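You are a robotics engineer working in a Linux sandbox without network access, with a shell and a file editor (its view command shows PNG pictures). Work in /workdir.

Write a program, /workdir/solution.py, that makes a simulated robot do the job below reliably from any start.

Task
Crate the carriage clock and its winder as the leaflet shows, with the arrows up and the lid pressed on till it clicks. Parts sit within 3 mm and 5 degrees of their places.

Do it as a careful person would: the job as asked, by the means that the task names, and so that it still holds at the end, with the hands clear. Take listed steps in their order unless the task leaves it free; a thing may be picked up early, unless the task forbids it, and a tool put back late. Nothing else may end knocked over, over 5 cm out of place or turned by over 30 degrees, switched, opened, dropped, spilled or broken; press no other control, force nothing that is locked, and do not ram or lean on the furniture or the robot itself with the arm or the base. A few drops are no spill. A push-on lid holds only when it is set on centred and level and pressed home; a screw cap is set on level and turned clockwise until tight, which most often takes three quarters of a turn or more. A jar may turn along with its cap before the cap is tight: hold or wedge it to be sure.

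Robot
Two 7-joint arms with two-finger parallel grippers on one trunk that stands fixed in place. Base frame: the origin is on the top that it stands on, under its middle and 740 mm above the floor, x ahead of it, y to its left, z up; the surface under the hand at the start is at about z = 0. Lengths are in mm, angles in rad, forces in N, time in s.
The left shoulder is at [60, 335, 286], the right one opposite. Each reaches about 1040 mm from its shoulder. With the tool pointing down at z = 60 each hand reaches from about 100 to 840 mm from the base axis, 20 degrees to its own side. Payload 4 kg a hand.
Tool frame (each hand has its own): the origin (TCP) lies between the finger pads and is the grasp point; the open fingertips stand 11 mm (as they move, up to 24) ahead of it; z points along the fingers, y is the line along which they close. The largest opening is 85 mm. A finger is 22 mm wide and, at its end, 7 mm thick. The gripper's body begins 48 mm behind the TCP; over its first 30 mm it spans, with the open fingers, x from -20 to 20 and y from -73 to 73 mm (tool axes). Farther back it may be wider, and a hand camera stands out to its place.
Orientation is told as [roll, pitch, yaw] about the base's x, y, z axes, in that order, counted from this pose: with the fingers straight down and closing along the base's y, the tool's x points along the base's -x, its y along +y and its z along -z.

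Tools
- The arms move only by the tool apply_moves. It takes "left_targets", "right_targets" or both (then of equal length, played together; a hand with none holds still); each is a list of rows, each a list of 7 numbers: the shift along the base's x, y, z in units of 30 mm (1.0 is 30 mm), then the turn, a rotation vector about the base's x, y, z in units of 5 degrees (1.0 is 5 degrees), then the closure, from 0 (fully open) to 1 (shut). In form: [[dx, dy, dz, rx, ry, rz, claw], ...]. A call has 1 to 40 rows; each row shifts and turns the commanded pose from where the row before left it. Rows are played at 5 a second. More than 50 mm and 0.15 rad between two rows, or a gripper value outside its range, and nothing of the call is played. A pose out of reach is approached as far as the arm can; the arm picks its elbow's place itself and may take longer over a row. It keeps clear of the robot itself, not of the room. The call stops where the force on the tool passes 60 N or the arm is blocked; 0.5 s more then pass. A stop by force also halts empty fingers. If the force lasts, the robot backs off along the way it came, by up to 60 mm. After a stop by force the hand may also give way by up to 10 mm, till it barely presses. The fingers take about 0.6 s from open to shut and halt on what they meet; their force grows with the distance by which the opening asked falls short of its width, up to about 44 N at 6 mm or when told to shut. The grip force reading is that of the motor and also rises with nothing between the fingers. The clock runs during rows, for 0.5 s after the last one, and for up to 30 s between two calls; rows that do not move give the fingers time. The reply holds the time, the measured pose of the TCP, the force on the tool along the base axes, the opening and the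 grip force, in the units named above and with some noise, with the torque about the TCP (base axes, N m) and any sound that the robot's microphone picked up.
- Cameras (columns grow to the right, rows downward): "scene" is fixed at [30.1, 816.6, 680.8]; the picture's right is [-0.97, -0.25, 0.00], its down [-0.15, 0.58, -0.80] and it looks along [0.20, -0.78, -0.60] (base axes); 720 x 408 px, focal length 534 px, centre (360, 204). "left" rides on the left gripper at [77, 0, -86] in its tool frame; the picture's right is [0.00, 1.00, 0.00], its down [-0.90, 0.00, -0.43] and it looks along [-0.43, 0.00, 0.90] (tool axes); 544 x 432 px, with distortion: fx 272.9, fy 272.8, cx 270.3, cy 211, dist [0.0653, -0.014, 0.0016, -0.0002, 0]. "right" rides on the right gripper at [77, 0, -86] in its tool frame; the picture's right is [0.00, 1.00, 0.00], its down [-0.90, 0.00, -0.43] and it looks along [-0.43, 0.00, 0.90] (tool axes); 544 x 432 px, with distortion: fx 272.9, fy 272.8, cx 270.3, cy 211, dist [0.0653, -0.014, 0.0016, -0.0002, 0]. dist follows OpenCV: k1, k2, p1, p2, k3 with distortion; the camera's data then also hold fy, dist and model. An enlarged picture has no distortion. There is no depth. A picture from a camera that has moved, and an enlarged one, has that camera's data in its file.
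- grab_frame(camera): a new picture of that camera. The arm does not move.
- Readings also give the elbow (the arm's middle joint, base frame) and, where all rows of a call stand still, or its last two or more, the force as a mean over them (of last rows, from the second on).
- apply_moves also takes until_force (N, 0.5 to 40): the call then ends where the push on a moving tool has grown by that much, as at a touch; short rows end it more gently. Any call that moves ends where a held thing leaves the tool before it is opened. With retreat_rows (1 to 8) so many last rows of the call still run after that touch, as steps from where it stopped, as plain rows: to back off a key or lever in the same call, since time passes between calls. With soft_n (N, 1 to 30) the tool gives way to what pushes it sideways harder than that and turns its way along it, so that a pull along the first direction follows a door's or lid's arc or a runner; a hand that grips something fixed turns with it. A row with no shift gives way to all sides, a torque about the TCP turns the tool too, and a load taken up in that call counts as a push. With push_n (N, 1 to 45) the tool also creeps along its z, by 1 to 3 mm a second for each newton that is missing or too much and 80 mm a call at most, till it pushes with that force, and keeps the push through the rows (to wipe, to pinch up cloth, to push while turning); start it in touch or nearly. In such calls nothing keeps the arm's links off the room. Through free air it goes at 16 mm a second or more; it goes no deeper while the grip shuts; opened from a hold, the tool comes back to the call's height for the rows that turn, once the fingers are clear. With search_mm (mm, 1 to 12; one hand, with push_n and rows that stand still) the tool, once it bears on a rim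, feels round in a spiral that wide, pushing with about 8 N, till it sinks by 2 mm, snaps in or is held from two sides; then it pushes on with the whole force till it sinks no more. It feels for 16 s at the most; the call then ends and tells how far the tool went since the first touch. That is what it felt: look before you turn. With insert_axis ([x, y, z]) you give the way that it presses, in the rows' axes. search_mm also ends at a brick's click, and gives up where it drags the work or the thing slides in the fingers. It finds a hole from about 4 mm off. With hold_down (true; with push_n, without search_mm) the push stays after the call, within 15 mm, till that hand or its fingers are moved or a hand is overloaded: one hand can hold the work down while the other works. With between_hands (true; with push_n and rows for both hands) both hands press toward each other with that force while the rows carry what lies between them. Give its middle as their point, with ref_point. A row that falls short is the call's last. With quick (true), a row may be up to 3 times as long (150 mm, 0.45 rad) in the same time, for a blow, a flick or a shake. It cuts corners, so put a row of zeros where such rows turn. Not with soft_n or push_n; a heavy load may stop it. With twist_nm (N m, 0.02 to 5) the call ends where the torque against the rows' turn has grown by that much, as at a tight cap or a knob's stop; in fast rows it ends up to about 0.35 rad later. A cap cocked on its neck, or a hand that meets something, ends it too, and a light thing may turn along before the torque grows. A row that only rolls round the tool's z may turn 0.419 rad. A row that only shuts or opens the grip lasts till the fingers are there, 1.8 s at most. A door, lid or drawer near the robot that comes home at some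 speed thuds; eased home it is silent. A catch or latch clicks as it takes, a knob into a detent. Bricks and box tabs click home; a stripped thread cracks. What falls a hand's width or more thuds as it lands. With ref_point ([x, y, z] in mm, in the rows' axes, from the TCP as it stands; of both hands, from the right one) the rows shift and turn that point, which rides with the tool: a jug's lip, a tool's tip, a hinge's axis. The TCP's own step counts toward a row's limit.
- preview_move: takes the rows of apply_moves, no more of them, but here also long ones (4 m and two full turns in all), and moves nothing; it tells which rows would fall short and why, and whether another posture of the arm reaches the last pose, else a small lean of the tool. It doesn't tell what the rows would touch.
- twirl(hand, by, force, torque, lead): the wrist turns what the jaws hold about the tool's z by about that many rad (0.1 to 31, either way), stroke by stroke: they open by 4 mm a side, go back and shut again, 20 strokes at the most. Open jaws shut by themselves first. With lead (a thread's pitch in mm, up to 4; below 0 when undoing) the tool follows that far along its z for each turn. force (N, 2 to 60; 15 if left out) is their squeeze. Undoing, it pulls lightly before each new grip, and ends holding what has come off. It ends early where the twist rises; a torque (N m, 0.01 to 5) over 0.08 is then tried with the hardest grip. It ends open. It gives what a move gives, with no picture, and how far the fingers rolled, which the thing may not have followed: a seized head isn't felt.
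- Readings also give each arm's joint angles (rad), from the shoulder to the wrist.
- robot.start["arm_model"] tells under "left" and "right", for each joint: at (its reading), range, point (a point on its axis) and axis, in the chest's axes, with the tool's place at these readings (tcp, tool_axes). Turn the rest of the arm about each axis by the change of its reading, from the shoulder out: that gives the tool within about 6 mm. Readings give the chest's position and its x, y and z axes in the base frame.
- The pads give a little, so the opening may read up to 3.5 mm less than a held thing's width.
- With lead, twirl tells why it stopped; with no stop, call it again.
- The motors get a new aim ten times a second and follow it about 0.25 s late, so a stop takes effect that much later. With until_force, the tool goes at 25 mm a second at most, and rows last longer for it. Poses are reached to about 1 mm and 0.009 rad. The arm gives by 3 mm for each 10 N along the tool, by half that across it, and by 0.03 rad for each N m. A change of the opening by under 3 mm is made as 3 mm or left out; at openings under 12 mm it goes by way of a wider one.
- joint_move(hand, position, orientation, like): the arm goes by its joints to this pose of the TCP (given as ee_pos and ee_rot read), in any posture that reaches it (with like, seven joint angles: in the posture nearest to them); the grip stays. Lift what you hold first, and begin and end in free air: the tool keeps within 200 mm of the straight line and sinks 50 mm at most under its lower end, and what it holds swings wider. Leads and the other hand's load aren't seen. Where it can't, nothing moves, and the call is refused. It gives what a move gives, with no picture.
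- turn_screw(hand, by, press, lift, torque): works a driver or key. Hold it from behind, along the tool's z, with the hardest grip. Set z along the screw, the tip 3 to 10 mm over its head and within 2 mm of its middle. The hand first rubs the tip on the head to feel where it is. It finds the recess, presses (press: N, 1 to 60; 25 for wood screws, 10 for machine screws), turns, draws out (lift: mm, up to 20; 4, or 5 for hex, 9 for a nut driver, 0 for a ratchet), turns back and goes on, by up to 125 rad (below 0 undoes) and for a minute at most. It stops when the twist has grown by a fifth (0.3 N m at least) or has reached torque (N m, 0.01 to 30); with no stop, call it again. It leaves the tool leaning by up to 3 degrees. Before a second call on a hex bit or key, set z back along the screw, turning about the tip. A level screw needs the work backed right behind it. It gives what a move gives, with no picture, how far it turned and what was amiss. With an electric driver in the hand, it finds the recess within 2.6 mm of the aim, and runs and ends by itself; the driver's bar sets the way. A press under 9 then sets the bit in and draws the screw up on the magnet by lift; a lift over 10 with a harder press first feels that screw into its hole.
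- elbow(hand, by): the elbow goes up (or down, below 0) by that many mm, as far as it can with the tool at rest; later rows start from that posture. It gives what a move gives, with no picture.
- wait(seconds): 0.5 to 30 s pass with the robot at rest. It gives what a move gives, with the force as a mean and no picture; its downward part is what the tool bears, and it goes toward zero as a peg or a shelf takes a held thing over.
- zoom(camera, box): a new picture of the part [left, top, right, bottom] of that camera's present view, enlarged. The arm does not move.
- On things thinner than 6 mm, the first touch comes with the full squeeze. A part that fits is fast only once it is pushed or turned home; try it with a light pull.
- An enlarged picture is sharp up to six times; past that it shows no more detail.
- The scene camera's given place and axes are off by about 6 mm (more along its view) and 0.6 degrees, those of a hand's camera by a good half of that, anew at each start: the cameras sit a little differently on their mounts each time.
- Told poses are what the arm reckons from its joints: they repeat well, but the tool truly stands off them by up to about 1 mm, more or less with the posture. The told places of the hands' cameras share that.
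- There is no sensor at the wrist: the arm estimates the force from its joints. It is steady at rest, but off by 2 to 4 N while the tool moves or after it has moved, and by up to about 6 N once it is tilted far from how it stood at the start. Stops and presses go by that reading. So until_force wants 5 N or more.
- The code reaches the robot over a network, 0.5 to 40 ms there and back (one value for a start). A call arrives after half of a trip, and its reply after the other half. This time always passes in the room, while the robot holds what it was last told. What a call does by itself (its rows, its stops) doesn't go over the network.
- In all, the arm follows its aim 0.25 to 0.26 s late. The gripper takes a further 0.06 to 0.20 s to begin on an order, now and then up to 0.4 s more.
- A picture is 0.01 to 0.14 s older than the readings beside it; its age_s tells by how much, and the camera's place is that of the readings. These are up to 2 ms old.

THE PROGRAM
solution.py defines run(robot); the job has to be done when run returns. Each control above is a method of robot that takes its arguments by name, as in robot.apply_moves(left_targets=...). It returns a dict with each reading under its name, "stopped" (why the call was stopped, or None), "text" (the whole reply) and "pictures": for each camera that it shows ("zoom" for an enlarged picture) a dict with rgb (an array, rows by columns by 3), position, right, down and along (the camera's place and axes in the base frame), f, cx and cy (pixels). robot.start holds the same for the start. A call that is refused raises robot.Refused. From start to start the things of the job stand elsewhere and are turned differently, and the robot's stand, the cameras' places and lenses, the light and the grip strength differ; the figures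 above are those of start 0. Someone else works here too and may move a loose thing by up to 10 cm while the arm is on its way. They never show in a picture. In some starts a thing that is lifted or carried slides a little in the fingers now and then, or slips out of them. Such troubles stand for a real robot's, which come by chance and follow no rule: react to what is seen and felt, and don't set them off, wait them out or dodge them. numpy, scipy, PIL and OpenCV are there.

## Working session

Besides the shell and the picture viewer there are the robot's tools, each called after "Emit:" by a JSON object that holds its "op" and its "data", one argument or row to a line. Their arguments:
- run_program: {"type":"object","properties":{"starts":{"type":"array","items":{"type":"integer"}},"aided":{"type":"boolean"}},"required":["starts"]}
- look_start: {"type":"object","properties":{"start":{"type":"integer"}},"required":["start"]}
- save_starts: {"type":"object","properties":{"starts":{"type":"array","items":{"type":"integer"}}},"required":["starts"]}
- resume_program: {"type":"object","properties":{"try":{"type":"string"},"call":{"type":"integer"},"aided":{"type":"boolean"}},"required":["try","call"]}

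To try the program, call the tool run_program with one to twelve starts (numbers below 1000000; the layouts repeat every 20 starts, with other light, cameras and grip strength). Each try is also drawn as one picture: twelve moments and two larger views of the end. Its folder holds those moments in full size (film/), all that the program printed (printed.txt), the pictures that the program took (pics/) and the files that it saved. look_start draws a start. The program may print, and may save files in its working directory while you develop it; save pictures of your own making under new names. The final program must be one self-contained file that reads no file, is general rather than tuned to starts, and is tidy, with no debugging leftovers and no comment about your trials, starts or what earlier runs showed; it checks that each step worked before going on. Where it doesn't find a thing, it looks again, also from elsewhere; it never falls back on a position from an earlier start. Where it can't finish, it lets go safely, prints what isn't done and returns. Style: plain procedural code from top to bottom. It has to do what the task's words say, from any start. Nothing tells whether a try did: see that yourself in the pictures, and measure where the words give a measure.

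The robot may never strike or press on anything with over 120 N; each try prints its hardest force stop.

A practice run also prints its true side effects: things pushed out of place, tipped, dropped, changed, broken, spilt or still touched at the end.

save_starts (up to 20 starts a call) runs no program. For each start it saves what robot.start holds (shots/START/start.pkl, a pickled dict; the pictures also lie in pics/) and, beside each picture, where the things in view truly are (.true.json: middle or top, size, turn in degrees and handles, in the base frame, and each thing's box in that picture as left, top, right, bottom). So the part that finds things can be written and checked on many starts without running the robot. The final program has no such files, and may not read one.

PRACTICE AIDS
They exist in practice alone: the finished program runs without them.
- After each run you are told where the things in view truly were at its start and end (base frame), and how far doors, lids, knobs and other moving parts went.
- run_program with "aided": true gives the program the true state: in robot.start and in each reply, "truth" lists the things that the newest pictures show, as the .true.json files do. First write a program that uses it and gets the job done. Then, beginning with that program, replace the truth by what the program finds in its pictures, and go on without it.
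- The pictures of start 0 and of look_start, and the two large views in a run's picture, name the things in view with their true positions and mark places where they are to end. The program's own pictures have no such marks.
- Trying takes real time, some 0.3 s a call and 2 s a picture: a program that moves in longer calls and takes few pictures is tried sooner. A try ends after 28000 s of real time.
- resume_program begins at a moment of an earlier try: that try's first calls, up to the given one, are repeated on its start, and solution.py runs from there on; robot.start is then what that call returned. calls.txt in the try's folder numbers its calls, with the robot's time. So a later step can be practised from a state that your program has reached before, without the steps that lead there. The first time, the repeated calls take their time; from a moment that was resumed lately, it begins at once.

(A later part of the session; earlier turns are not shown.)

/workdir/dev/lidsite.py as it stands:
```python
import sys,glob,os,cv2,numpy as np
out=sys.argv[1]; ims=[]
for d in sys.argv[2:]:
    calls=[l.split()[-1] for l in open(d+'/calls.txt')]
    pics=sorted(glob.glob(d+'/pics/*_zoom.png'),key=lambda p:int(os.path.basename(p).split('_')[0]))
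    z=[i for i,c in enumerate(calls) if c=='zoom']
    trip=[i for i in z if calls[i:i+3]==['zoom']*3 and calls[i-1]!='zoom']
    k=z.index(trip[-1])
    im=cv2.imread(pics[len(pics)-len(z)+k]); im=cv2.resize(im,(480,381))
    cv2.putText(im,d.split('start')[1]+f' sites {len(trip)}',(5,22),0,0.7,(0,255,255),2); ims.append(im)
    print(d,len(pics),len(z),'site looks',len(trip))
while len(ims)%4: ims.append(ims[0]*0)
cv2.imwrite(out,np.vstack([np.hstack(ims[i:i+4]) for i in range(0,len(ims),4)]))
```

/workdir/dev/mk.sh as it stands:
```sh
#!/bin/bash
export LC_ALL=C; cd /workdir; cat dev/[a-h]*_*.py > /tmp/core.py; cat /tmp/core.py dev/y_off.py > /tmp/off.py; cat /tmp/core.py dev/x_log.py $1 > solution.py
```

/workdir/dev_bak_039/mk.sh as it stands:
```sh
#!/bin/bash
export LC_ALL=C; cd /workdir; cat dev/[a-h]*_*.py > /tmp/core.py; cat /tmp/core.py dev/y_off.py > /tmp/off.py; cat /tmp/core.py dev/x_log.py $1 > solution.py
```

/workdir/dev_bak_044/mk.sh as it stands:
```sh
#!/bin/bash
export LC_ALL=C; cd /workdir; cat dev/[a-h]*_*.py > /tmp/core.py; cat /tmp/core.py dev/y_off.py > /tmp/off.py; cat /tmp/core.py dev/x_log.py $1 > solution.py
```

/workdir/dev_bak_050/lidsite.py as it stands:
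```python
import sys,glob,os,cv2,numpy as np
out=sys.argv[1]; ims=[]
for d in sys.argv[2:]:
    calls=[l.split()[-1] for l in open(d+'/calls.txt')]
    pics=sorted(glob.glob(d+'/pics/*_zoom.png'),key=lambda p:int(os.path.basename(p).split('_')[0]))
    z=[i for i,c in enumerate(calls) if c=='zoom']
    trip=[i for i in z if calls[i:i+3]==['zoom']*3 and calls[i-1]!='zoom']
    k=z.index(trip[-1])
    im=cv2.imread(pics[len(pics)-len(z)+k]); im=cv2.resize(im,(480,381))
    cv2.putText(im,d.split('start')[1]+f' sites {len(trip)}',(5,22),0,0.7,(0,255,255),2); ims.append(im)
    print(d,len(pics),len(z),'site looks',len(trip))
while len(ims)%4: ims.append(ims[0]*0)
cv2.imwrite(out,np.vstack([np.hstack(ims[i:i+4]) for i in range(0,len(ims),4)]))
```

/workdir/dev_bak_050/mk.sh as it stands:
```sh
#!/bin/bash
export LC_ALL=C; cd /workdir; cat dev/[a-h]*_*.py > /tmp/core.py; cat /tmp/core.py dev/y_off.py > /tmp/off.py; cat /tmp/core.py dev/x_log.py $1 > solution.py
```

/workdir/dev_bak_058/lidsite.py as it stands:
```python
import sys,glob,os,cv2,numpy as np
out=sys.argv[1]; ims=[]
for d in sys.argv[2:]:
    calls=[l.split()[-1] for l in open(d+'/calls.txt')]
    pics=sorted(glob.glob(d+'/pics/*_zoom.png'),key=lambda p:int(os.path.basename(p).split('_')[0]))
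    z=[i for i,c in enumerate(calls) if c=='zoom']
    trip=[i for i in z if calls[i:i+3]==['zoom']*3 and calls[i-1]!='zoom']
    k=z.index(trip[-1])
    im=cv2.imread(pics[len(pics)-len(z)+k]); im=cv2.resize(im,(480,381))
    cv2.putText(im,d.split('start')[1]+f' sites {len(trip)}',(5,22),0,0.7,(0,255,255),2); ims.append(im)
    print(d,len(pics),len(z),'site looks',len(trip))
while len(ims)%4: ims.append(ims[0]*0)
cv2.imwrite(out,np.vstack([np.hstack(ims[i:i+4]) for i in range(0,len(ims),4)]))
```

```bash
cd /workdir; bash dev/mk.sh; cp /tmp/core.py solution.py; mkdir -p dev_bak_067; cp dev/[a-h]*_*.py dev_bak_067/; cp solution.py dev_bak_067/final_067.txt; wc -l solution.py; python3 -c "import ast;ast.parse(open('solution.py').read())"; grep -n "open(\|pickle\|truth\|print(" solution.py; md5sum solution.py
```

```text
1552 solution.py
1546:        print('The robot refused a call:', refusal)
1552:    print('Not done, not in place: ' + ', '.join(todo) if todo else 'The clock is crated and the lid is on.')
13a0ce6616aec9092aa7f73d8b02aa61  solution.py
```

Emit:
{"op": "run_program", "data": {
  "starts": [300,301,302,303,304,305,306,307,308,309]
}}

```text
start 300: the program ran to its end; ended at 630 s after 486 calls; force stops 0; side effects: none; picture: runs/067_start300/film.png
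truly, at the start (base frame, mm): foam bed middle [290.0, 240.0, 29.0], turned -90.0 degrees; carriage clock middle [430.0, 413.0, 50.0], turned 91.0 degrees; clock winder middle [200.0, 375.0, 43.0], turned -90.0 degrees; foam cap middle [152.0, 8.0, 26.0], turned 36.0 degrees; corner post middle [385.0, 200.0, 78.0], turned -90.0 degrees; corner post middle [385.0, 265.0, 78.0], turned -90.0 degrees; corner post middle [385.0, 330.0, 78.0], turned -90.0 degrees; corner post middle [385.0, 395.0, 78.0], turned -90.0 degrees; long panel middle [400.0, -180.0, 61.0], turned -90.0 degrees; short panel middle [400.0, -325.0, 61.0], turned -90.0 degrees; long panel middle [345.0, -180.0, 61.0], turned -90.0 degrees; short panel middle [345.0, -325.0, 61.0], turned -90.0 degrees; crate lid middle [225.0, -333.0, 31.0], turned -139.0 degrees; crate leaflet middle [561.0, 32.0, 133.0], turned -92.0 degrees; crate base middle [285.0, 30.0, 37.0], turned -90.0 degrees; crate job board middle [285.0, 30.0, 15.0], turned -90.0 degrees
truly, at the end (base frame, mm): foam bed middle [285.0, 30.0, 69.0], turned -90.0 degrees; carriage clock middle [285.0, 31.0, 100.0], turned -90.0 degrees; corner post middle [328.0, -42.0, 90.0], turned -90.0 degrees; corner post middle [328.0, 102.0, 90.0], turned -90.0 degrees; corner post middle [242.0, -42.0, 90.0], turned -180.0 degrees; corner post middle [242.0, 102.0, 90.0], turned -180.0 degrees; long panel middle [243.0, 29.0, 101.0], turned -90.0 degrees; short panel middle [284.0, -42.0, 101.0], turned 0.0 degrees; crate lid middle [285.0, 30.0, 158.0], turned -90.0 degrees; orange t-shirt middle [271.0, -571.0, 32.0], its own corners (two of the hem, then the upper outer ends) [[186.0, -585.0, 2.0], [263.0, -567.0, 1.0], [319.0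, -669.0, 1.0], [214.0, -497.0, 1.0]], the middle of its top edge [361.0, -599.0, 2.0], 20% lying open; towel middle [272.0, 686.0, 21.0], its own corners [[236.0, 659.0, 3.0], [322.0, 581.0, 3.0], [301.0, 842.0, 5.0], [138.0, 687.0, 4.0]], 30% lying open
The clock is crated and the lid is on.

start 301: the program ran to its end; ended at 615 s after 480 calls; force stops 0; side effects: none; picture: runs/067_start301/film.png
truly, at the start (base frame, mm): foam bed middle [306.0, -12.0, 29.0], turned -125.0 degrees; carriage clock middle [431.0, 213.0, 50.0], turned -34.0 degrees; clock winder middle [250.0, 125.0, 43.0], turned -90.0 degrees; foam cap middle [148.0, -35.0, 20.0], turned -34.0 degrees; corner post middle [435.0, -50.0, 78.0], turned -90.0 degrees; corner post middle [435.0, 15.0, 78.0], turned -90.0 degrees; corner post middle [435.0, 80.0, 78.0], turned -90.0 degrees; corner post middle [435.0, 145.0, 78.0], turned -90.0 degrees; long panel middle [450.0, -430.0, 61.0], turned -90.0 degrees; short panel middle [450.0, -575.0, 61.0], turned -90.0 degrees; long panel middle [395.0, -430.0, 61.0], turned -90.0 degrees; short panel middle [395.0, -575.0, 61.0], turned -90.0 degrees; crate lid middle [218.0, -487.0, 31.0], turned 48.0 degrees; crate base middle [335.0, -220.0, 37.0], turned -90.0 degrees; crate job board middle [335.0, -220.0, 15.0], turned -90.0 degrees; orange t-shirt middle [321.0, -821.0, 32.0], its own corners (two of the hem, then the upper outer ends) [[236.0, -835.0, 2.0], [313.0, -817.0, 1.0], [369.0, -919.0, 1.0], [264.0, -747.0, 1.0]], the middle of its top edge [411.0, -849.0, 2.0], 20% lying open
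truly, at the end (base frame, mm): foam bed middle [335.0, -219.0, 69.0], turned -90.0 degrees; carriage clock middle [335.0, -219.0, 100.0], turned -89.0 degrees; clock winder middle [336.0, -265.0, 89.0], turned -91.0 degrees; corner post middle [378.0, -292.0, 90.0], turned -90.0 degrees; corner post middle [378.0, -148.0, 90.0], turned -90.0 degrees; corner post middle [292.0, -292.0, 90.0], turned -90.0 degrees; corner post middle [292.0, -148.0, 90.0], turned -90.0 degrees; long panel middle [292.0, -220.0, 101.0], turned -90.0 degrees; short panel middle [336.0, -293.0, 101.0], turned 0.0 degrees; short panel middle [336.0, -148.0, 101.0], turned 0.0 degrees; crate lid middle [335.0, -220.0, 158.0], turned 90.0 degrees; towel middle [322.0, 436.0, 21.0], its own corners [[286.0, 409.0, 3.0], [372.0, 331.0, 3.0], [351.0, 592.0, 5.0], [188.0, 437.0, 4.0]], 30% lying open; orange t-shirt middle [321.0, -821.0, 32.0], its own corners (two of the hem, then the upper outer ends) [[236.0, -835.0, 2.0], [313.0, -817.0, 1.0], [369.0, -919.0, 1.0], [264.0, -747.0, 1.0]], the middle of its top edge [411.0, -849.0, 2.0], 20% lying open
The clock is crated and the lid is on.

start 302: the program ran to its end; ended at 619 s after 456 calls; force stops 0; side effects: none; picture: runs/067_start302/film.png
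truly, at the start (base frame, mm): foam bed middle [346.0, 306.0, 29.0], turned 126.0 degrees; carriage clock middle [485.0, 382.0, 50.0], turned -100.0 degrees; clock winder middle [250.0, 425.0, 43.0], turned -90.0 degrees; foam cap middle [197.0, 155.0, 26.0], turned 99.0 degrees; corner post middle [435.0, 250.0, 78.0], turned -90.0 degrees; corner post middle [435.0, 315.0, 78.0], turned -90.0 degrees; corner post middle [435.0, 380.0, 78.0], turned -90.0 degrees; corner post middle [435.0, 445.0, 78.0], turned -90.0 degrees; long panel middle [450.0, -130.0, 61.0], turned -90.0 degrees; short panel middle [450.0, -275.0, 61.0], turned -90.0 degrees; long panel middle [395.0, -130.0, 61.0], turned -90.0 degrees; short panel middle [395.0, -275.0, 61.0], turned -90.0 degrees; crate lid middle [239.0, -223.0, 31.0], turned -135.0 degrees; crate leaflet middle [615.0, 80.0, 133.0], turned -90.0 degrees; crate base middle [335.0, 80.0, 37.0], turned -90.0 degrees; crate job board middle [335.0, 80.0, 15.0], turned -90.0 degrees
truly, at the end (base frame, mm): foam bed middle [336.0, 80.0, 69.0], turned -90.0 degrees; carriage clock middle [336.0, 80.0, 100.0], turned -90.0 degrees; corner post middle [378.0, 8.0, 90.0], turned -90.0 degrees; corner post middle [378.0, 152.0, 90.0], turned -90.0 degrees; corner post middle [292.0, 8.0, 90.0], turned 180.0 degrees; corner post middle [292.0, 152.0, 90.0], turned 180.0 degrees; long panel middle [292.0, 80.0, 101.0], turned -90.0 degrees; crate lid middle [335.0, 80.0, 158.0], turned -90.0 degrees; orange t-shirt middle [321.0, -520.0, 32.0], its own corners (two of the hem, then the upper outer ends) [[236.0, -535.0, 2.0], [313.0, -517.0, 1.0], [369.0, -619.0, 1.0], [264.0, -447.0, 1.0]], the middle of its top edge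 [411.0, -548.0, 2.0], 20% lying open; towel middle [322.0, 736.0, 21.0], its own corners [[286.0, 709.0, 3.0], [371.0, 631.0, 3.0], [350.0, 893.0, 5.0], [188.0, 737.0, 4.0]], 30% lying open
The clock is crated and the lid is on.

start 303: the program ran to its end; ended at 736 s after 546 calls; force stops 0; side effects: none; picture: runs/067_start303/film.png
truly, at the start (base frame, mm): foam bed middle [340.0, 240.0, 29.0], turned -90.0 degrees; carriage clock middle [551.0, 387.0, 20.0], turned -100.0 degrees; clock winder middle [250.0, 375.0, 43.0], turned -90.0 degrees; foam cap middle [164.0, 136.0, 22.0], turned -169.0 degrees; corner post middle [435.0, 200.0, 78.0], turned -90.0 degrees; corner post middle [435.0, 265.0, 78.0], turned -90.0 degrees; corner post middle [435.0, 330.0, 78.0], turned -90.0 degrees; corner post middle [435.0, 395.0, 78.0], turned -90.0 degrees; long panel middle [450.0, -180.0, 61.0], turned -90.0 degrees; short panel middle [450.0, -325.0, 61.0], turned -90.0 degrees; long panel middle [395.0, -180.0, 61.0], turned -90.0 degrees; short panel middle [395.0, -325.0, 61.0], turned -90.0 degrees; crate lid middle [278.0, -278.0, 31.0], turned 165.0 degrees; crate leaflet middle [616.0, -52.0, 133.0], turned -90.0 degrees; crate base middle [335.0, 30.0, 37.0], turned -90.0 degrees; crate job board middle [335.0, 30.0, 15.0], turned -90.0 degrees
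truly, at the end (base frame, mm): foam bed middle [335.0, 30.0, 69.0], turned -89.0 degrees; carriage clock middle [335.0, 30.0, 100.0], turned -89.0 degrees; clock winder middle [336.0, -17.0, 89.0], turned -90.0 degrees; foam cap middle [335.0, 31.0, 135.0], turned 91.0 degrees; corner post middle [378.0, -42.0, 90.0], turned -90.0 degrees; corner post middle [378.0, 102.0, 90.0], turned -90.0 degrees; corner post middle [292.0, -42.0, 90.0], turned -91.0 degrees; corner post middle [292.0, 102.0, 90.0], turned -90.0 degrees; long panel middle [292.0, 30.0, 101.0], turned -90.0 degrees; long panel middle [378.0, 29.0, 101.0], turned -90.0 degrees; crate lid middle [335.0, 30.0, 158.0], turned -90.0 degrees; orange t-shirt middle [321.0, -570.0, 32.0], its own corners (two of the hem, then the upper outer ends) [[236.0, -585.0, 2.0], [313.0, -567.0, 1.0], [369.0, -669.0, 1.0], [264.0, -497.0, 1.0]], the middle of its top edge [411.0, -598.0, 2.0], 20% lying open; towel middle [322.0, 686.0, 21.0], its own corners [[286.0, 659.0, 3.0], [371.0, 581.0, 3.0], [350.0, 843.0, 5.0], [188.0, 687.0, 4.0]], 30% lying open
The clock is crated and the lid is on.

start 304: the program ran to its end; ended at 654 s after 494 calls; force stops 0; side effects: none; picture: runs/067_start304/film.png
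truly, at the start (base frame, mm): foam bed middle [340.0, 290.0, 29.0], turned -90.0 degrees; carriage clock middle [334.0, 393.0, 50.0], turned 157.0 degrees; clock winder middle [250.0, 425.0, 43.0], turned -90.0 degrees; foam cap middle [208.0, 203.0, 26.0], turned -97.0 degrees; corner post middle [435.0, 250.0, 78.0], turned -90.0 degrees; corner post middle [435.0, 315.0, 78.0], turned -90.0 degrees; corner post middle [435.0, 380.0, 78.0], turned -90.0 degrees; corner post middle [435.0, 445.0, 78.0], turned -90.0 degrees; long panel middle [450.0, -130.0, 61.0], turned -90.0 degrees; short panel middle [450.0, -275.0, 61.0], turned -90.0 degrees; long panel middle [395.0, -130.0, 61.0], turned -90.0 degrees; short panel middle [395.0, -275.0, 61.0], turned -90.0 degrees; crate lid middle [281.0, -294.0, 31.0], turned -86.0 degrees; crate leaflet middle [608.0, 88.0, 133.0], turned -89.0 degrees; crate base middle [335.0, 80.0, 37.0], turned -90.0 degrees; crate job board middle [335.0, 80.0, 15.0], turned -90.0 degrees
truly, at the end (base frame, mm): corner post middle [378.0, 8.0, 90.0], turned -90.0 degrees; corner post middle [378.0, 152.0, 90.0], turned -89.0 degrees; corner post middle [292.0, 8.0, 90.0], turned 180.0 degrees; corner post middle [292.0, 152.0, 90.0], turned -180.0 degrees; long panel middle [292.0, 79.0, 101.0], turned -90.0 degrees; crate lid middle [335.0, 80.0, 158.0], turned -90.0 degrees; orange t-shirt middle [321.0, -521.0, 32.0], its own corners (two of the hem, then the upper outer ends) [[236.0, -535.0, 2.0], [313.0, -517.0, 1.0], [369.0, -619.0, 1.0], [264.0, -447.0, 1.0]], the middle of its top edge [411.0, -549.0, 2.0], 20% lying open
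The clock is crated and the lid is on.

start 305: the program ran to its end; ended at 821 s after 572 calls; force stops 0; side effects: none; picture: runs/067_start305/film.png
truly, at the start (base frame, mm): foam bed middle [273.0, 256.0, 29.0], turned 50.0 degrees; carriage clock middle [329.0, 538.0, 20.0], turned -13.0 degrees; foam cap middle [95.0, 165.0, 20.0], turned 128.0 degrees; corner post middle [385.0, 200.0, 78.0], turned -90.0 degrees; corner post middle [385.0, 265.0, 78.0], turned -90.0 degrees; corner post middle [385.0, 330.0, 78.0], turned -90.0 degrees; corner post middle [385.0, 395.0, 78.0], turned -90.0 degrees; long panel middle [400.0, -180.0, 61.0], turned -90.0 degrees; short panel middle [400.0, -325.0, 61.0], turned -90.0 degrees; long panel middle [345.0, -180.0, 61.0], turned -90.0 degrees; short panel middle [345.0, -325.0, 61.0], turned -90.0 degrees; crate lid middle [214.0, -331.0, 31.0], turned -64.0 degrees; crate base middle [285.0, 30.0, 37.0], turned -90.0 degrees; crate leaflet middle [556.0, 32.0, 133.0], turned -91.0 degrees; crate job board middle [285.0, 30.0, 15.0], turned -90.0 degrees
truly, at the end (base frame, mm): foam bed middle [285.0, 30.0, 69.0], turned -90.0 degrees; corner post middle [328.0, -42.0, 90.0], turned -90.0 degrees; corner post middle [328.0, 102.0, 90.0], turned -90.0 degrees; corner post middle [242.0, -42.0, 90.0], turned -90.0 degrees; corner post middle [242.0, 102.0, 90.0], turned 180.0 degrees; long panel middle [242.0, 31.0, 101.0], turned -90.0 degrees; crate lid middle [285.0, 30.0, 158.0], turned -90.0 degrees; orange t-shirt middle [271.0, -571.0, 32.0], its own corners (two of the hem, then the upper outer ends) [[186.0, -585.0, 2.0], [263.0, -567.0, 1.0], [319.0, -669.0, 1.0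], [214.0, -497.0, 1.0]], the middle of its top edge [361.0, -599.0, 2.0], 20% lying open; towel middle [273.0, 686.0, 21.0], its own corners [[236.0, 659.0, 3.0], [322.0, 582.0, 3.0], [301.0, 842.0, 5.0], [138.0, 687.0, 4.0]], 30% lying open
The clock is crated and the lid is on.

start 306: the program ran to its end; ended at 1078 s after 738 calls; force stops 0; side effects: none; picture: runs/067_start306/film.png
truly, at the start (base frame, mm): foam bed middle [305.0, 332.0, 29.0], turned -88.0 degrees; carriage clock middle [255.0, 629.0, 20.0], turned -155.0 degrees; clock winder middle [200.0, 475.0, 43.0], turned -90.0 degrees; foam cap middle [109.0, 111.0, 20.0], turned 85.0 degrees; corner post middle [385.0, 300.0, 78.0], turned -90.0 degrees; corner post middle [385.0, 365.0, 78.0], turned -90.0 degrees; corner post middle [385.0, 430.0, 78.0], turned -90.0 degrees; corner post middle [385.0, 495.0, 78.0], turned -90.0 degrees; long panel middle [400.0, -80.0, 61.0], turned -90.0 degrees; short panel middle [400.0, -225.0, 61.0], turned -90.0 degrees; long panel middle [345.0, -80.0, 61.0], turned -90.0 degrees; short panel middle [345.0, -225.0, 61.0], turned -90.0 degrees; crate lid middle [141.0, -185.0, 31.0], turned -165.0 degrees; crate leaflet middle [556.0, 144.0, 133.0], turned -91.0 degrees; crate base middle [285.0, 130.0, 37.0], turned -90.0 degrees; crate job board middle [285.0, 130.0, 15.0], turned -90.0 degrees
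truly, at the end (base frame, mm): foam bed middle [285.0, 130.0, 69.0], turned -89.0 degrees; carriage clock middle [286.0, 130.0, 100.0], turned -89.0 degrees; clock winder middle [287.0, 83.0, 89.0], turned -90.0 degrees; corner post middle [328.0, 58.0, 90.0], turned -90.0 degrees; corner post middle [328.0, 202.0, 90.0], turned -91.0 degrees; corner post middle [242.0, 58.0, 90.0], turned -90.0 degrees; corner post middle [242.0, 202.0, 90.0], turned 180.0 degrees; long panel middle [242.0, 131.0, 101.0], turned -90.0 degrees; short panel middle [286.0, 58.0, 101.0], turned 0.0 degrees; crate lid middle [285.0, 130.0, 158.0], turned -90.0 degrees; orange t-shirt middle [271.0, -470.0, 32.0], its own corners (two of the hem, then the upper outer ends) [[186.0, -485.0, 2.0], [263.0, -467.0, 1.0], [319.0, -569.0, 1.0], [214.0, -397.0, 1.0]], the middle of its top edge [361.0, -498.0, 2.0], 20% lying open; towel middle [272.0, 786.0, 21.0], its own corners [[236.0, 759.0, 3.0], [321.0, 681.0, 3.0], [300.0, 943.0, 5.0], [138.0, 787.0, 4.0]], 30% lying open
The clock is crated and the lid is on.

start 307: the program ran to its end; ended at 648 s after 489 calls; force stops 0; side effects: none; picture: runs/067_start307/film.png
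truly, at the start (base frame, mm): foam bed middle [369.0, 201.0, 29.0], turned -77.0 degrees; carriage clock middle [311.0, 323.0, 50.0], turned -17.0 degrees; foam cap middle [172.0, 28.0, 23.0], turned -90.0 degrees; corner post middle [435.0, 150.0, 78.0], turned -90.0 degrees; corner post middle [435.0, 215.0, 78.0], turned -90.0 degrees; corner post middle [435.0, 280.0, 78.0], turned -90.0 degrees; corner post middle [435.0, 345.0, 78.0], turned -90.0 degrees; long panel middle [450.0, -230.0, 61.0], turned -90.0 degrees; short panel middle [450.0, -375.0, 61.0], turned -90.0 degrees; long panel middle [395.0, -230.0, 61.0], turned -90.0 degrees; short panel middle [395.0, -375.0, 61.0], turned -90.0 degrees; crate lid middle [239.0, -342.0, 31.0], turned 115.0 degrees; crate leaflet middle [611.0, -15.0, 133.0], turned -90.0 degrees; crate base middle [335.0, -20.0, 37.0], turned -90.0 degrees; crate job board middle [335.0, -20.0, 15.0], turned -90.0 degrees
truly, at the end (base frame, mm): foam bed middle [335.0, -21.0, 69.0], turned -91.0 degrees; carriage clock middle [336.0, -21.0, 100.0], turned -90.0 degrees; corner post middle [378.0, -92.0, 90.0], turned -90.0 degrees; corner post middle [378.0, 52.0, 90.0], turned -90.0 degrees; corner post middle [292.0, -92.0, 90.0], turned 180.0 degrees; corner post middle [292.0, 52.0, 90.0], turned -90.0 degrees; long panel middle [292.0, -20.0, 101.0], turned -90.0 degrees; long panel middle [378.0, -20.0, 101.0], turned -90.0 degrees; crate lid middle [335.0, -20.0, 158.0], turned 90.0 degrees; orange t-shirt middle [321.0, -621.0, 32.0], its own corners (two of the hem, then the upper outer ends) [[236.0, -635.0, 2.0], [313.0, -617.0, 1.0], [369.0, -719.0, 1.0], [264.0, -547.0, 1.0]], the middle of its top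 edge [411.0, -649.0, 2.0], 20% lying open; towel middle [322.0, 636.0, 21.0], its own corners [[286.0, 609.0, 3.0], [372.0, 531.0, 3.0], [351.0, 792.0, 5.0], [188.0, 637.0, 4.0]], 30% lying open
The clock is crated and the lid is on.

start 308: the program ran to its end; ended at 679 s after 490 calls; force stops 0; side effects: none; picture: runs/067_start308/film.png
truly, at the start (base frame, mm): foam bed middle [329.0, 259.0, 29.0], turned 93.0 degrees; carriage clock middle [307.0, 450.0, 50.0], turned 103.0 degrees; clock winder middle [250.0, 425.0, 43.0], turned -90.0 degrees; foam cap middle [169.0, 233.0, 23.0], turned -146.0 degrees; corner post middle [435.0, 250.0, 78.0], turned -90.0 degrees; corner post middle [435.0, 315.0, 78.0], turned -90.0 degrees; corner post middle [435.0, 380.0, 78.0], turned -90.0 degrees; corner post middle [435.0, 445.0, 78.0], turned -90.0 degrees; long panel middle [450.0, -130.0, 61.0], turned -90.0 degrees; short panel middle [450.0, -275.0, 61.0], turned -90.0 degrees; long panel middle [395.0, -130.0, 61.0], turned -90.0 degrees; short panel middle [395.0, -275.0, 61.0], turned -90.0 degrees; crate lid middle [219.0, -193.0, 31.0], turned -174.0 degrees; crate leaflet middle [614.0, 3.0, 133.0], turned -90.0 degrees; crate base middle [335.0, 80.0, 37.0], turned -90.0 degrees; crate job board middle [335.0, 80.0, 15.0], turned -90.0 degrees
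truly, at the end (base frame, mm): foam bed middle [335.0, 80.0, 69.0], turned -90.0 degrees; carriage clock middle [335.0, 80.0, 100.0], turned -90.0 degrees; clock winder middle [336.0, 32.0, 89.0], turned -90.0 degrees; foam cap middle [336.0, 79.0, 135.0], turned 90.0 degrees; corner post middle [378.0, 8.0, 90.0], turned -90.0 degrees; corner post middle [378.0, 152.0, 90.0], turned -90.0 degrees; corner post middle [292.0, 8.0, 90.0], turned -90.0 degrees; corner post middle [292.0, 152.0, 90.0], turned 180.0 degrees; long panel middle [292.0, 79.0, 101.0], turned -90.0 degrees; short panel middle [335.0, 8.0, 101.0], turned 0.0 degrees; long panel middle [379.0, 80.0, 101.0], turned -90.0 degrees; crate lid middle [335.0, 80.0, 158.0], turned -90.0 degrees; orange t-shirt middle [321.0, -521.0, 32.0], its own corners (two of the hem, then the upper outer ends) [[236.0, -535.0, 2.0], [313.0, -517.0, 1.0], [369.0, -619.0, 1.0], [264.0, -447.0, 1.0]], the middle of its top edge [411.0, -549.0, 2.0], 20% lying open; towel middle [322.0, 736.0, 21.0], its own corners [[286.0, 709.0, 3.0], [372.0, 631.0, 3.0], [351.0, 892.0, 5.0], [188.0, 737.0, 4.0]], 30% lying open
The clock is crated and the lid is on.

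start 309: the program ran to its end; ended at 624 s after 468 calls; force stops 0; side effects: none; picture: runs/067_start309/film.png
truly, at the start (base frame, mm): foam bed middle [269.0, 308.0, 29.0], turned -4.0 degrees; carriage clock middle [311.0, 415.0, 50.0], turned 90.0 degrees; foam cap middle [132.0, 84.0, 26.0], turned -104.0 degrees; corner post middle [385.0, 300.0, 78.0], turned -90.0 degrees; corner post middle [385.0, 365.0, 78.0], turned -90.0 degrees; corner post middle [385.0, 430.0, 78.0], turned -90.0 degrees; corner post middle [385.0, 495.0, 78.0], turned -90.0 degrees; long panel middle [400.0, -80.0, 61.0], turned -90.0 degrees; short panel middle [400.0, -225.0, 61.0], turned -90.0 degrees; long panel middle [345.0, -80.0, 61.0], turned -90.0 degrees; short panel middle [345.0, -225.0, 61.0], turned -90.0 degrees; crate lid middle [135.0, -178.0, 31.0], turned 20.0 degrees; crate base middle [285.0, 130.0, 37.0], turned -90.0 degrees; crate leaflet middle [562.0, 140.0, 133.0], turned -91.0 degrees; crate job board middle [285.0, 130.0, 15.0], turned -90.0 degrees
truly, at the end (base frame, mm): foam bed middle [285.0, 130.0, 69.0], turned -90.0 degrees; carriage clock middle [285.0, 130.0, 100.0], turned -90.0 degrees; corner post middle [328.0, 58.0, 90.0], turned -90.0 degrees; corner post middle [328.0, 202.0, 90.0], turned -90.0 degrees; corner post middle [242.0, 58.0, 90.0], turned -90.0 degrees; corner post middle [242.0, 202.0, 90.0], turned -90.0 degrees; long panel middle [242.0, 131.0, 101.0], turned -90.0 degrees; short panel middle [286.0, 58.0, 101.0], turned 0.0 degrees; crate lid middle [285.0, 130.0, 158.0], turned 90.0 degrees; orange t-shirt middle [271.0, -470.0, 32.0], its own corners (two of the hem, then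 the upper outer ends) [[186.0, -485.0, 2.0], [263.0, -467.0, 1.0], [319.0, -569.0, 1.0], [214.0, -397.0, 1.0]], the middle of its top edge [361.0, -498.0, 2.0], 20% lying open; towel middle [272.0, 786.0, 21.0], its own corners [[236.0, 759.0, 3.0], [321.0, 681.0, 3.0], [300.0, 943.0, 5.0], [138.0, 787.0, 4.0]], 30% lying open
The clock is crated and the lid is on.
```

```bash
cd /workdir; python3 dev/lidsite.py /tmp/l1.png runs/067_start30*; python3 - <<'E'
import glob,cv2,numpy as np
ims=[]
for d in sorted(glob.glob('/workdir/runs/067_start30*')):
    im=cv2.imread(sorted(glob.glob(d+'/film/*.png'))[-1]); im=cv2.resize(im,(600,340)); cv2.putText(im,d[-3:],(5,22),0,.7,(0,255,255),2); ims.append(im)
while len(ims)%3: ims.append(ims[0]*0)
cv2.imwrite('/tmp/l2.png',np.vstack([np.hstack(ims[i:i+3]) for i in range(0,len(ims),3)]))
E
```

```text
runs/067_start300 154 154 site looks 13
runs/067_start301 154 154 site looks 13
runs/067_start302 153 153 site looks 13
runs/067_start303 169 169 site looks 13
runs/067_start304 160 160 site looks 14
runs/067_start305 174 174 site looks 13
runs/067_start306 219 219 site looks 16
runs/067_start307 156 156 site looks 13
runs/067_start308 160 160 site looks 14
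runs/067_start309 153 153 site looks 13
```

View /tmp/l1.png

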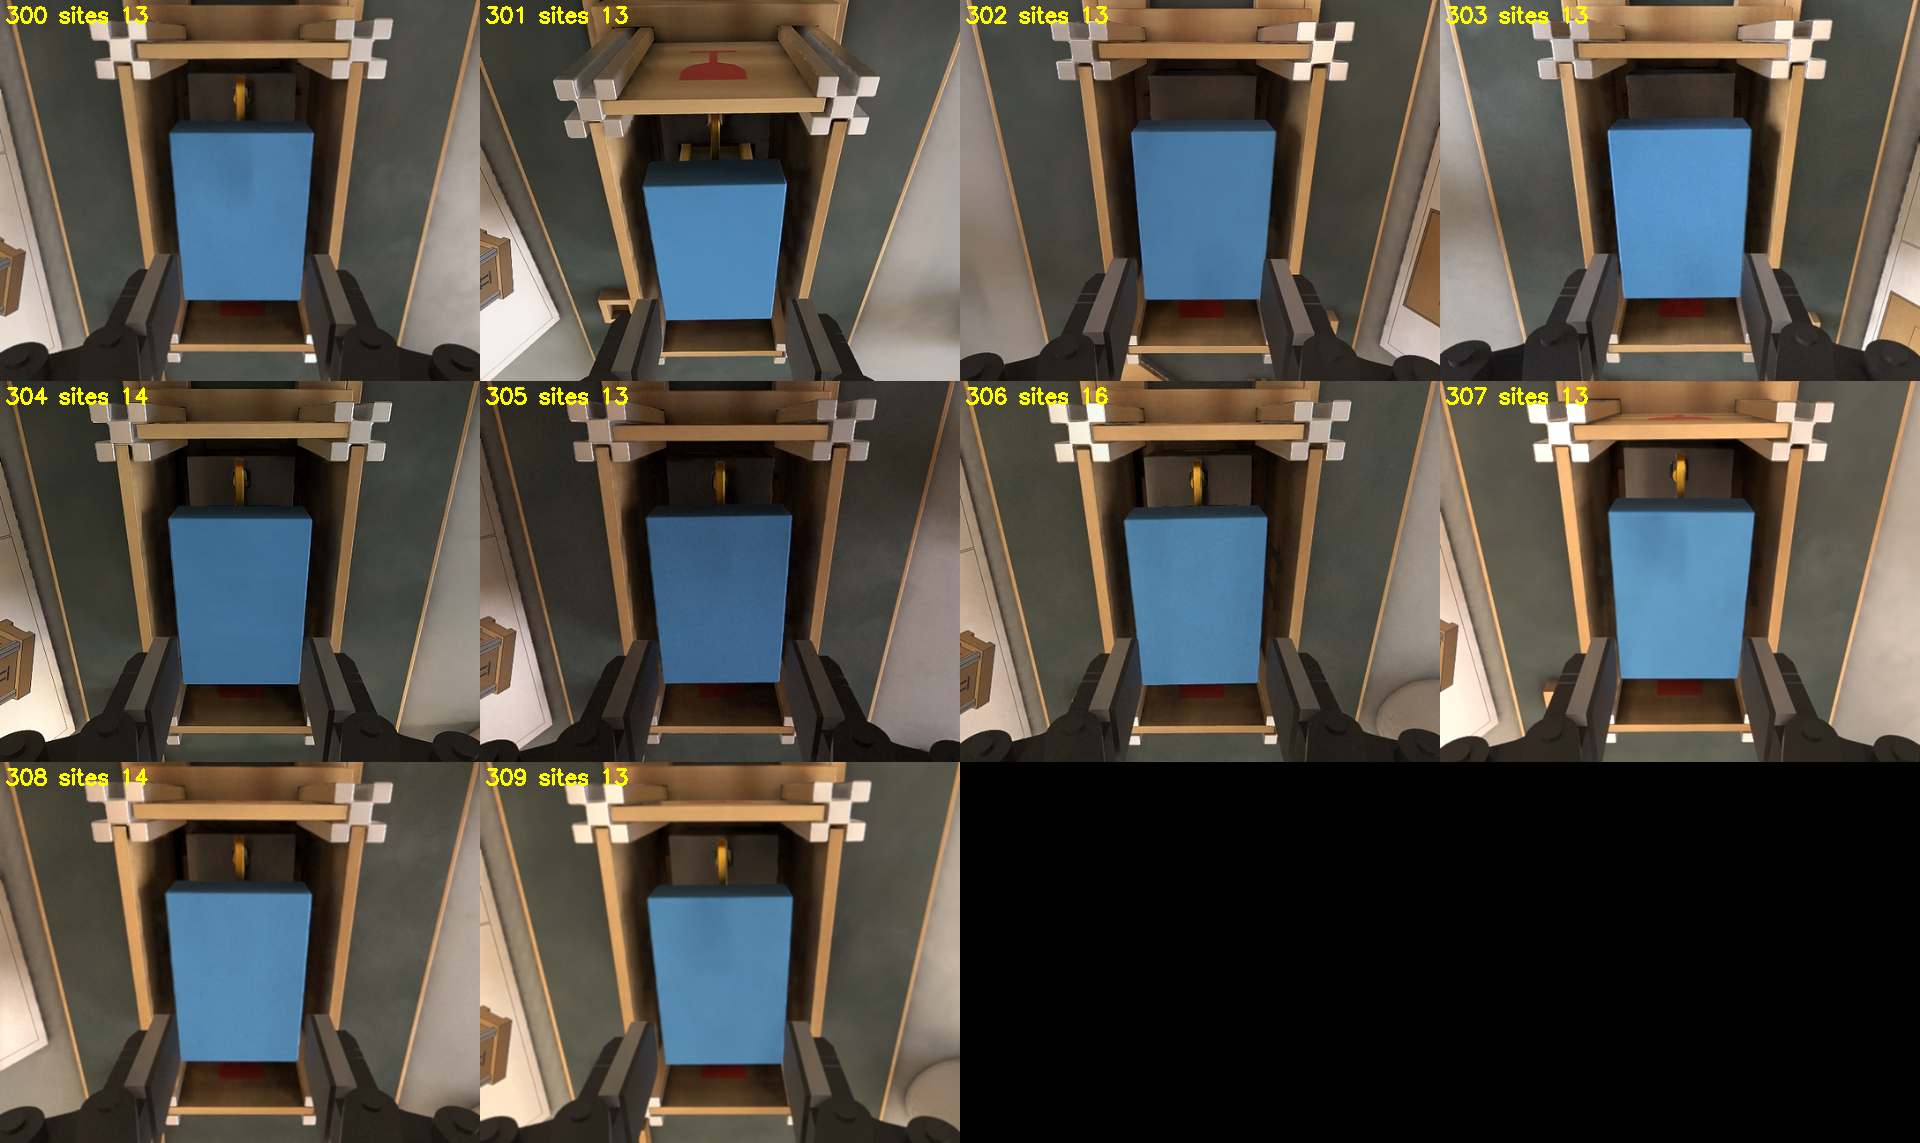

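View /tmp/l2.png

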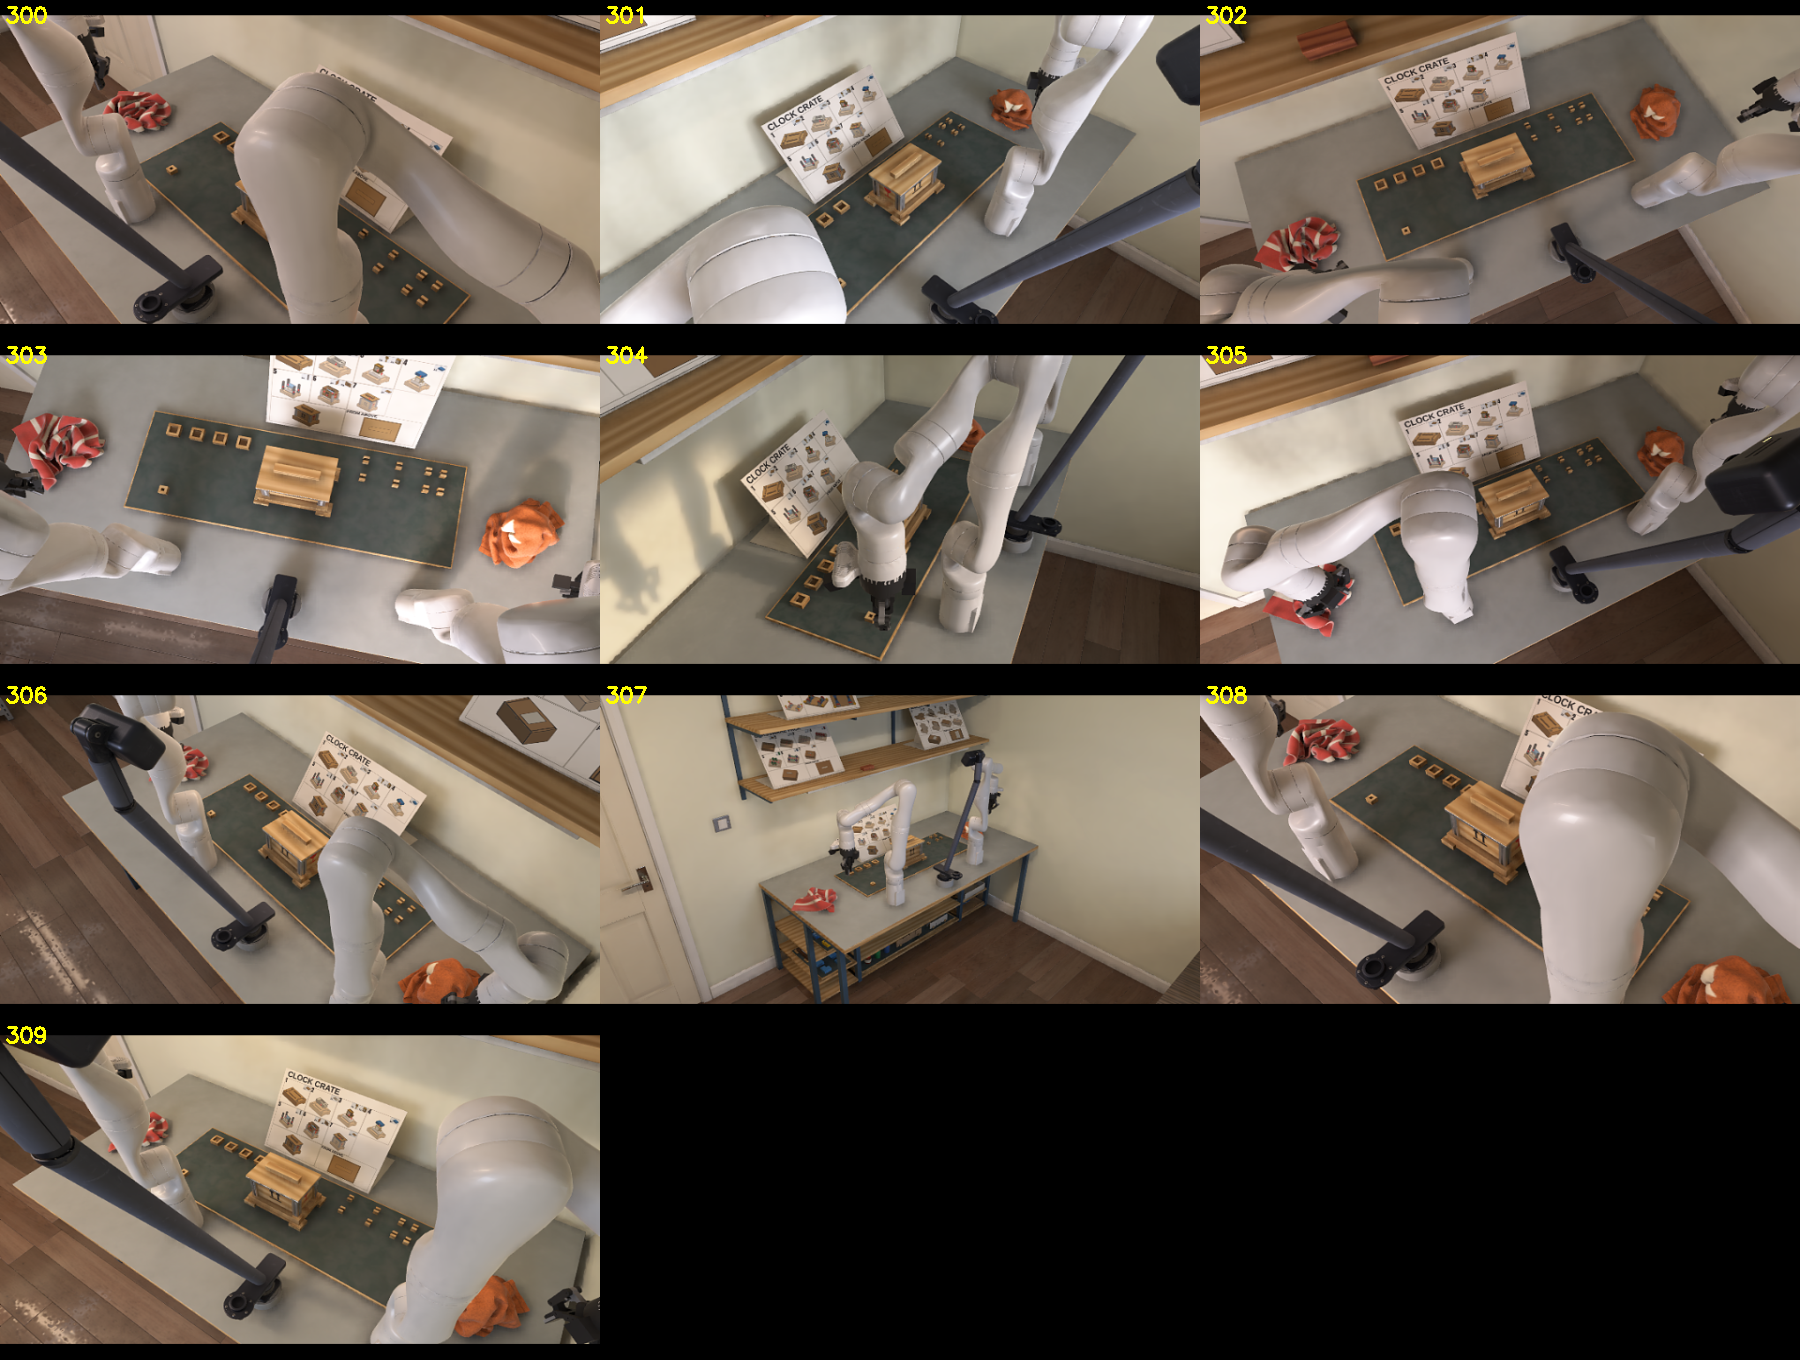

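```bash
cd /workdir; cat dev/strip.py; cat > dev/sites.py <<'E'
import sys,glob,os,cv2,numpy as np
out=sys.argv[1]; rows=[]
for d in sys.argv[2:]:
    calls=[l.split()[-1] for l in open(d+'/calls.txt')]
    pics=sorted(glob.glob(d+'/pics/*_zoom.png'),key=lambda p:int(os.path.basename(p).split('_')[0]))
    z=[i for i,c in enumerate(calls) if c=='zoom']
    trip=[i for i in z if calls[i:i+3]==['zoom']*3 and calls[i-1]!='zoom']
    print(d,[i+1 for i in trip],len(calls)); ims=[]
    for i in trip:
        im=cv2.resize(cv2.imread(pics[z.index(i)+3]),(200,159)); cv2.putText(im,f'{d[-3:]} {i+1}',(3,15),0,.5,(0,255,255),1); ims.append(im)
    while len(ims)%8: ims.append(ims[0]*0)
    rows+=[np.hstack(ims[i:i+8]) for i in range(0,len(ims),8)]
cv2.imwrite(out,np.vstack(rows))
E
python3 dev/sites.py /tmp/l1.png runs/067_start30{4,6,8}
```

```text
import sys,glob,os,cv2,numpy as np
d,lo,hi=sys.argv[1],int(sys.argv[2]),int(sys.argv[3])
calls=[l.split() for l in open(d+'/calls.txt')]
pics=sorted(glob.glob(d+'/pics/*_zoom.png'),key=lambda p:int(os.path.basename(p).split('_')[0]))
z=[c for c in calls if c[-1]=='zoom']; ims=[]
w=int(sys.argv[5]) if len(sys.argv)>5 else 190
for c,p in zip(z,pics):
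    if lo<=int(c[0])<=hi:
        im=cv2.resize(cv2.imread(p),(w,w*4//5),interpolation=cv2.INTER_AREA); cv2.putText(im,c[0],(3,14),0,0.5,(0,255,255),1); ims.append(im)
n=1900//w
while len(ims)%n: ims.append(ims[0]*0)
cv2.imwrite(sys.argv[4],np.vstack([np.hstack(ims[i:i+n]) for i in range(0,len(ims),n)]))
runs/067_start304 [26, 60, 97, 137, 168, 200, 222, 254, 285, 314, 348, 383, 425, 468] 494
runs/067_start306 [30, 62, 157, 193, 226, 254, 286, 318, 350, 388, 426, 449, 485, 645, 671, 713] 738
runs/067_start308 [26, 48, 82, 119, 154, 185, 210, 241, 271, 301, 338, 381, 416, 460] 490
```

View /tmp/l1.png

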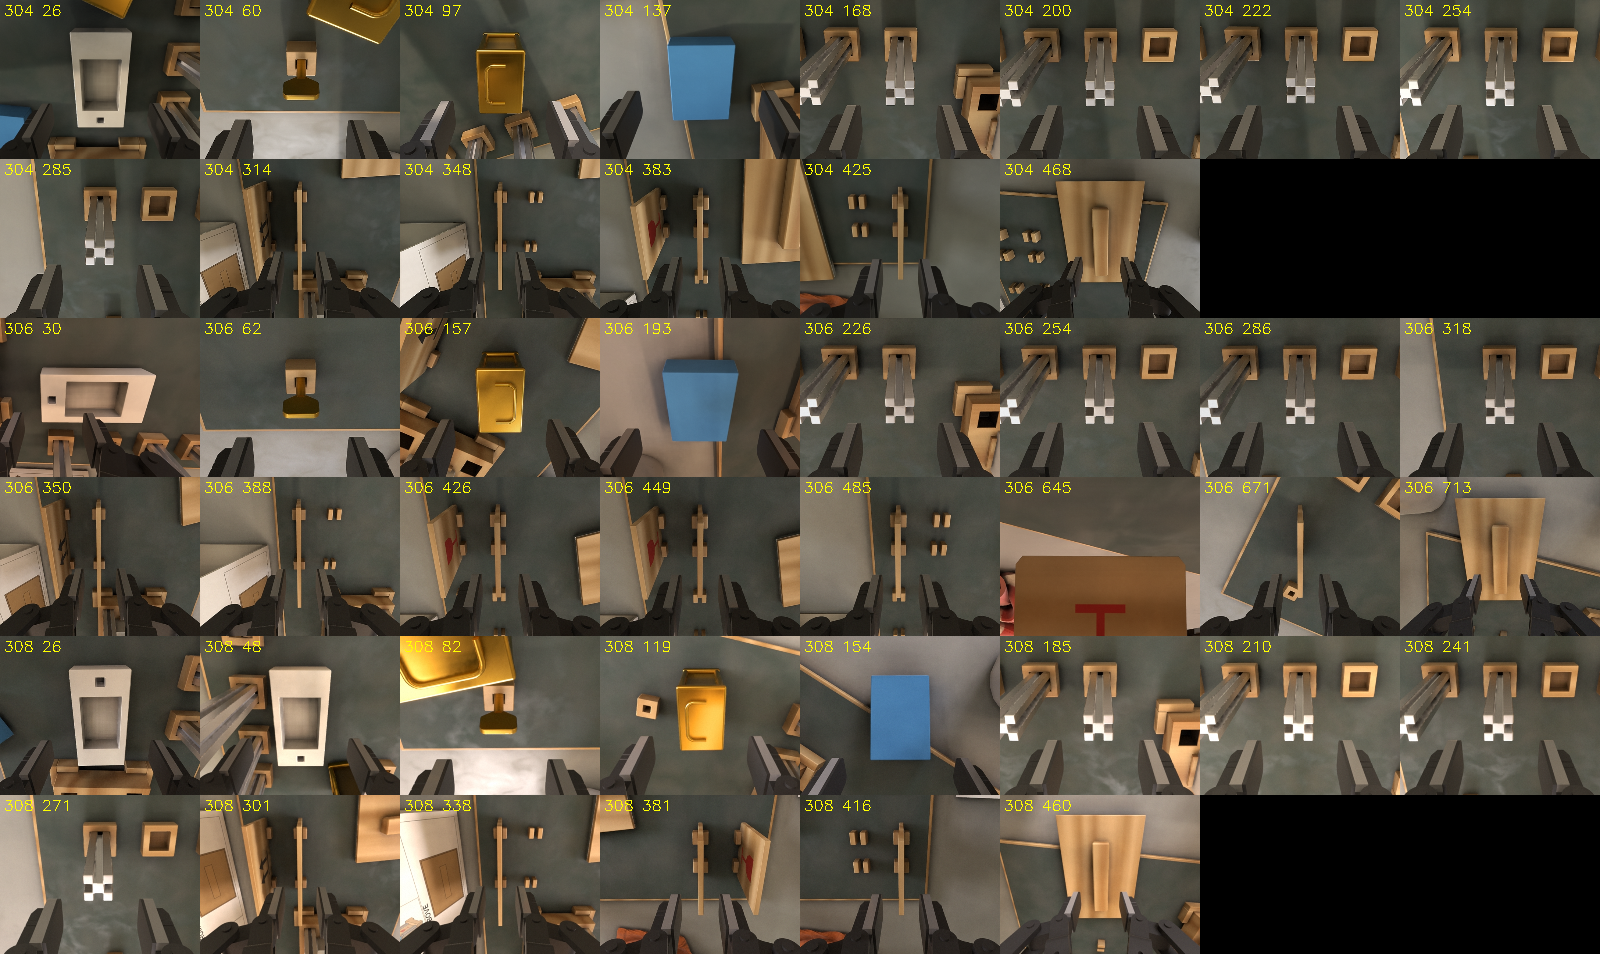

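```bash
cd /workdir; python3 dev/strip.py runs/067_start306 426 680 /tmp/l1.png 170; python3 dev/strip.py runs/067_start304 200 224 /tmp/a.png 170; python3 dev/strip.py runs/067_start308 16 54 /tmp/b.png 170; python3 -c "
import cv2,numpy as np; cv2.imwrite('/tmp/l2.png',np.vstack([cv2.imread('/tmp/a.png'),cv2.imread('/tmp/b.png')]))"; sed -n 200,222p runs/067_start304/calls.txt | awk '{printf "%s:%s ",$1,substr($NF,1,5)}'; echo;  sed -n 426,449p runs/067_start306/calls.txt | awk '{printf "%s:%s ",$1,substr($NF,1,5)}'; echo;  sed -n 485,515p runs/067_start306/calls.txt | awk '{printf "%s:%s ",$1,substr($NF,1,5)}'
```

```text
200:zoom 201:zoom 202:zoom 203:joint 204:zoom 205:apply 206:apply 207:apply 208:apply 209:apply 210:zoom 211:apply 212:apply 213:apply 214:apply 215:apply 216:joint 217:zoom 218:joint 219:zoom 220:apply 221:joint 222:zoom 
426:zoom 427:zoom 428:zoom 429:joint 430:joint 431:zoom 432:apply 433:apply 434:apply 435:apply 436:zoom 437:apply 438:apply 439:apply 440:apply 441:apply 442:joint 443:zoom 444:joint 445:zoom 446:apply 447:joint 448:joint 449:zoom 
485:zoom 486:zoom 487:zoom 488:joint 489:zoom 490:apply 491:apply 492:apply 493:apply 494:apply 495:zoom 496:apply 497:apply 498:apply 499:zoom 500:zoom 501:joint 502:apply 503:apply 504:joint 505:joint 506:zoom 507:joint 508:joint 509:joint 510:joint 511:joint 512:joint 513:joint 514:joint 515:zoom 
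```

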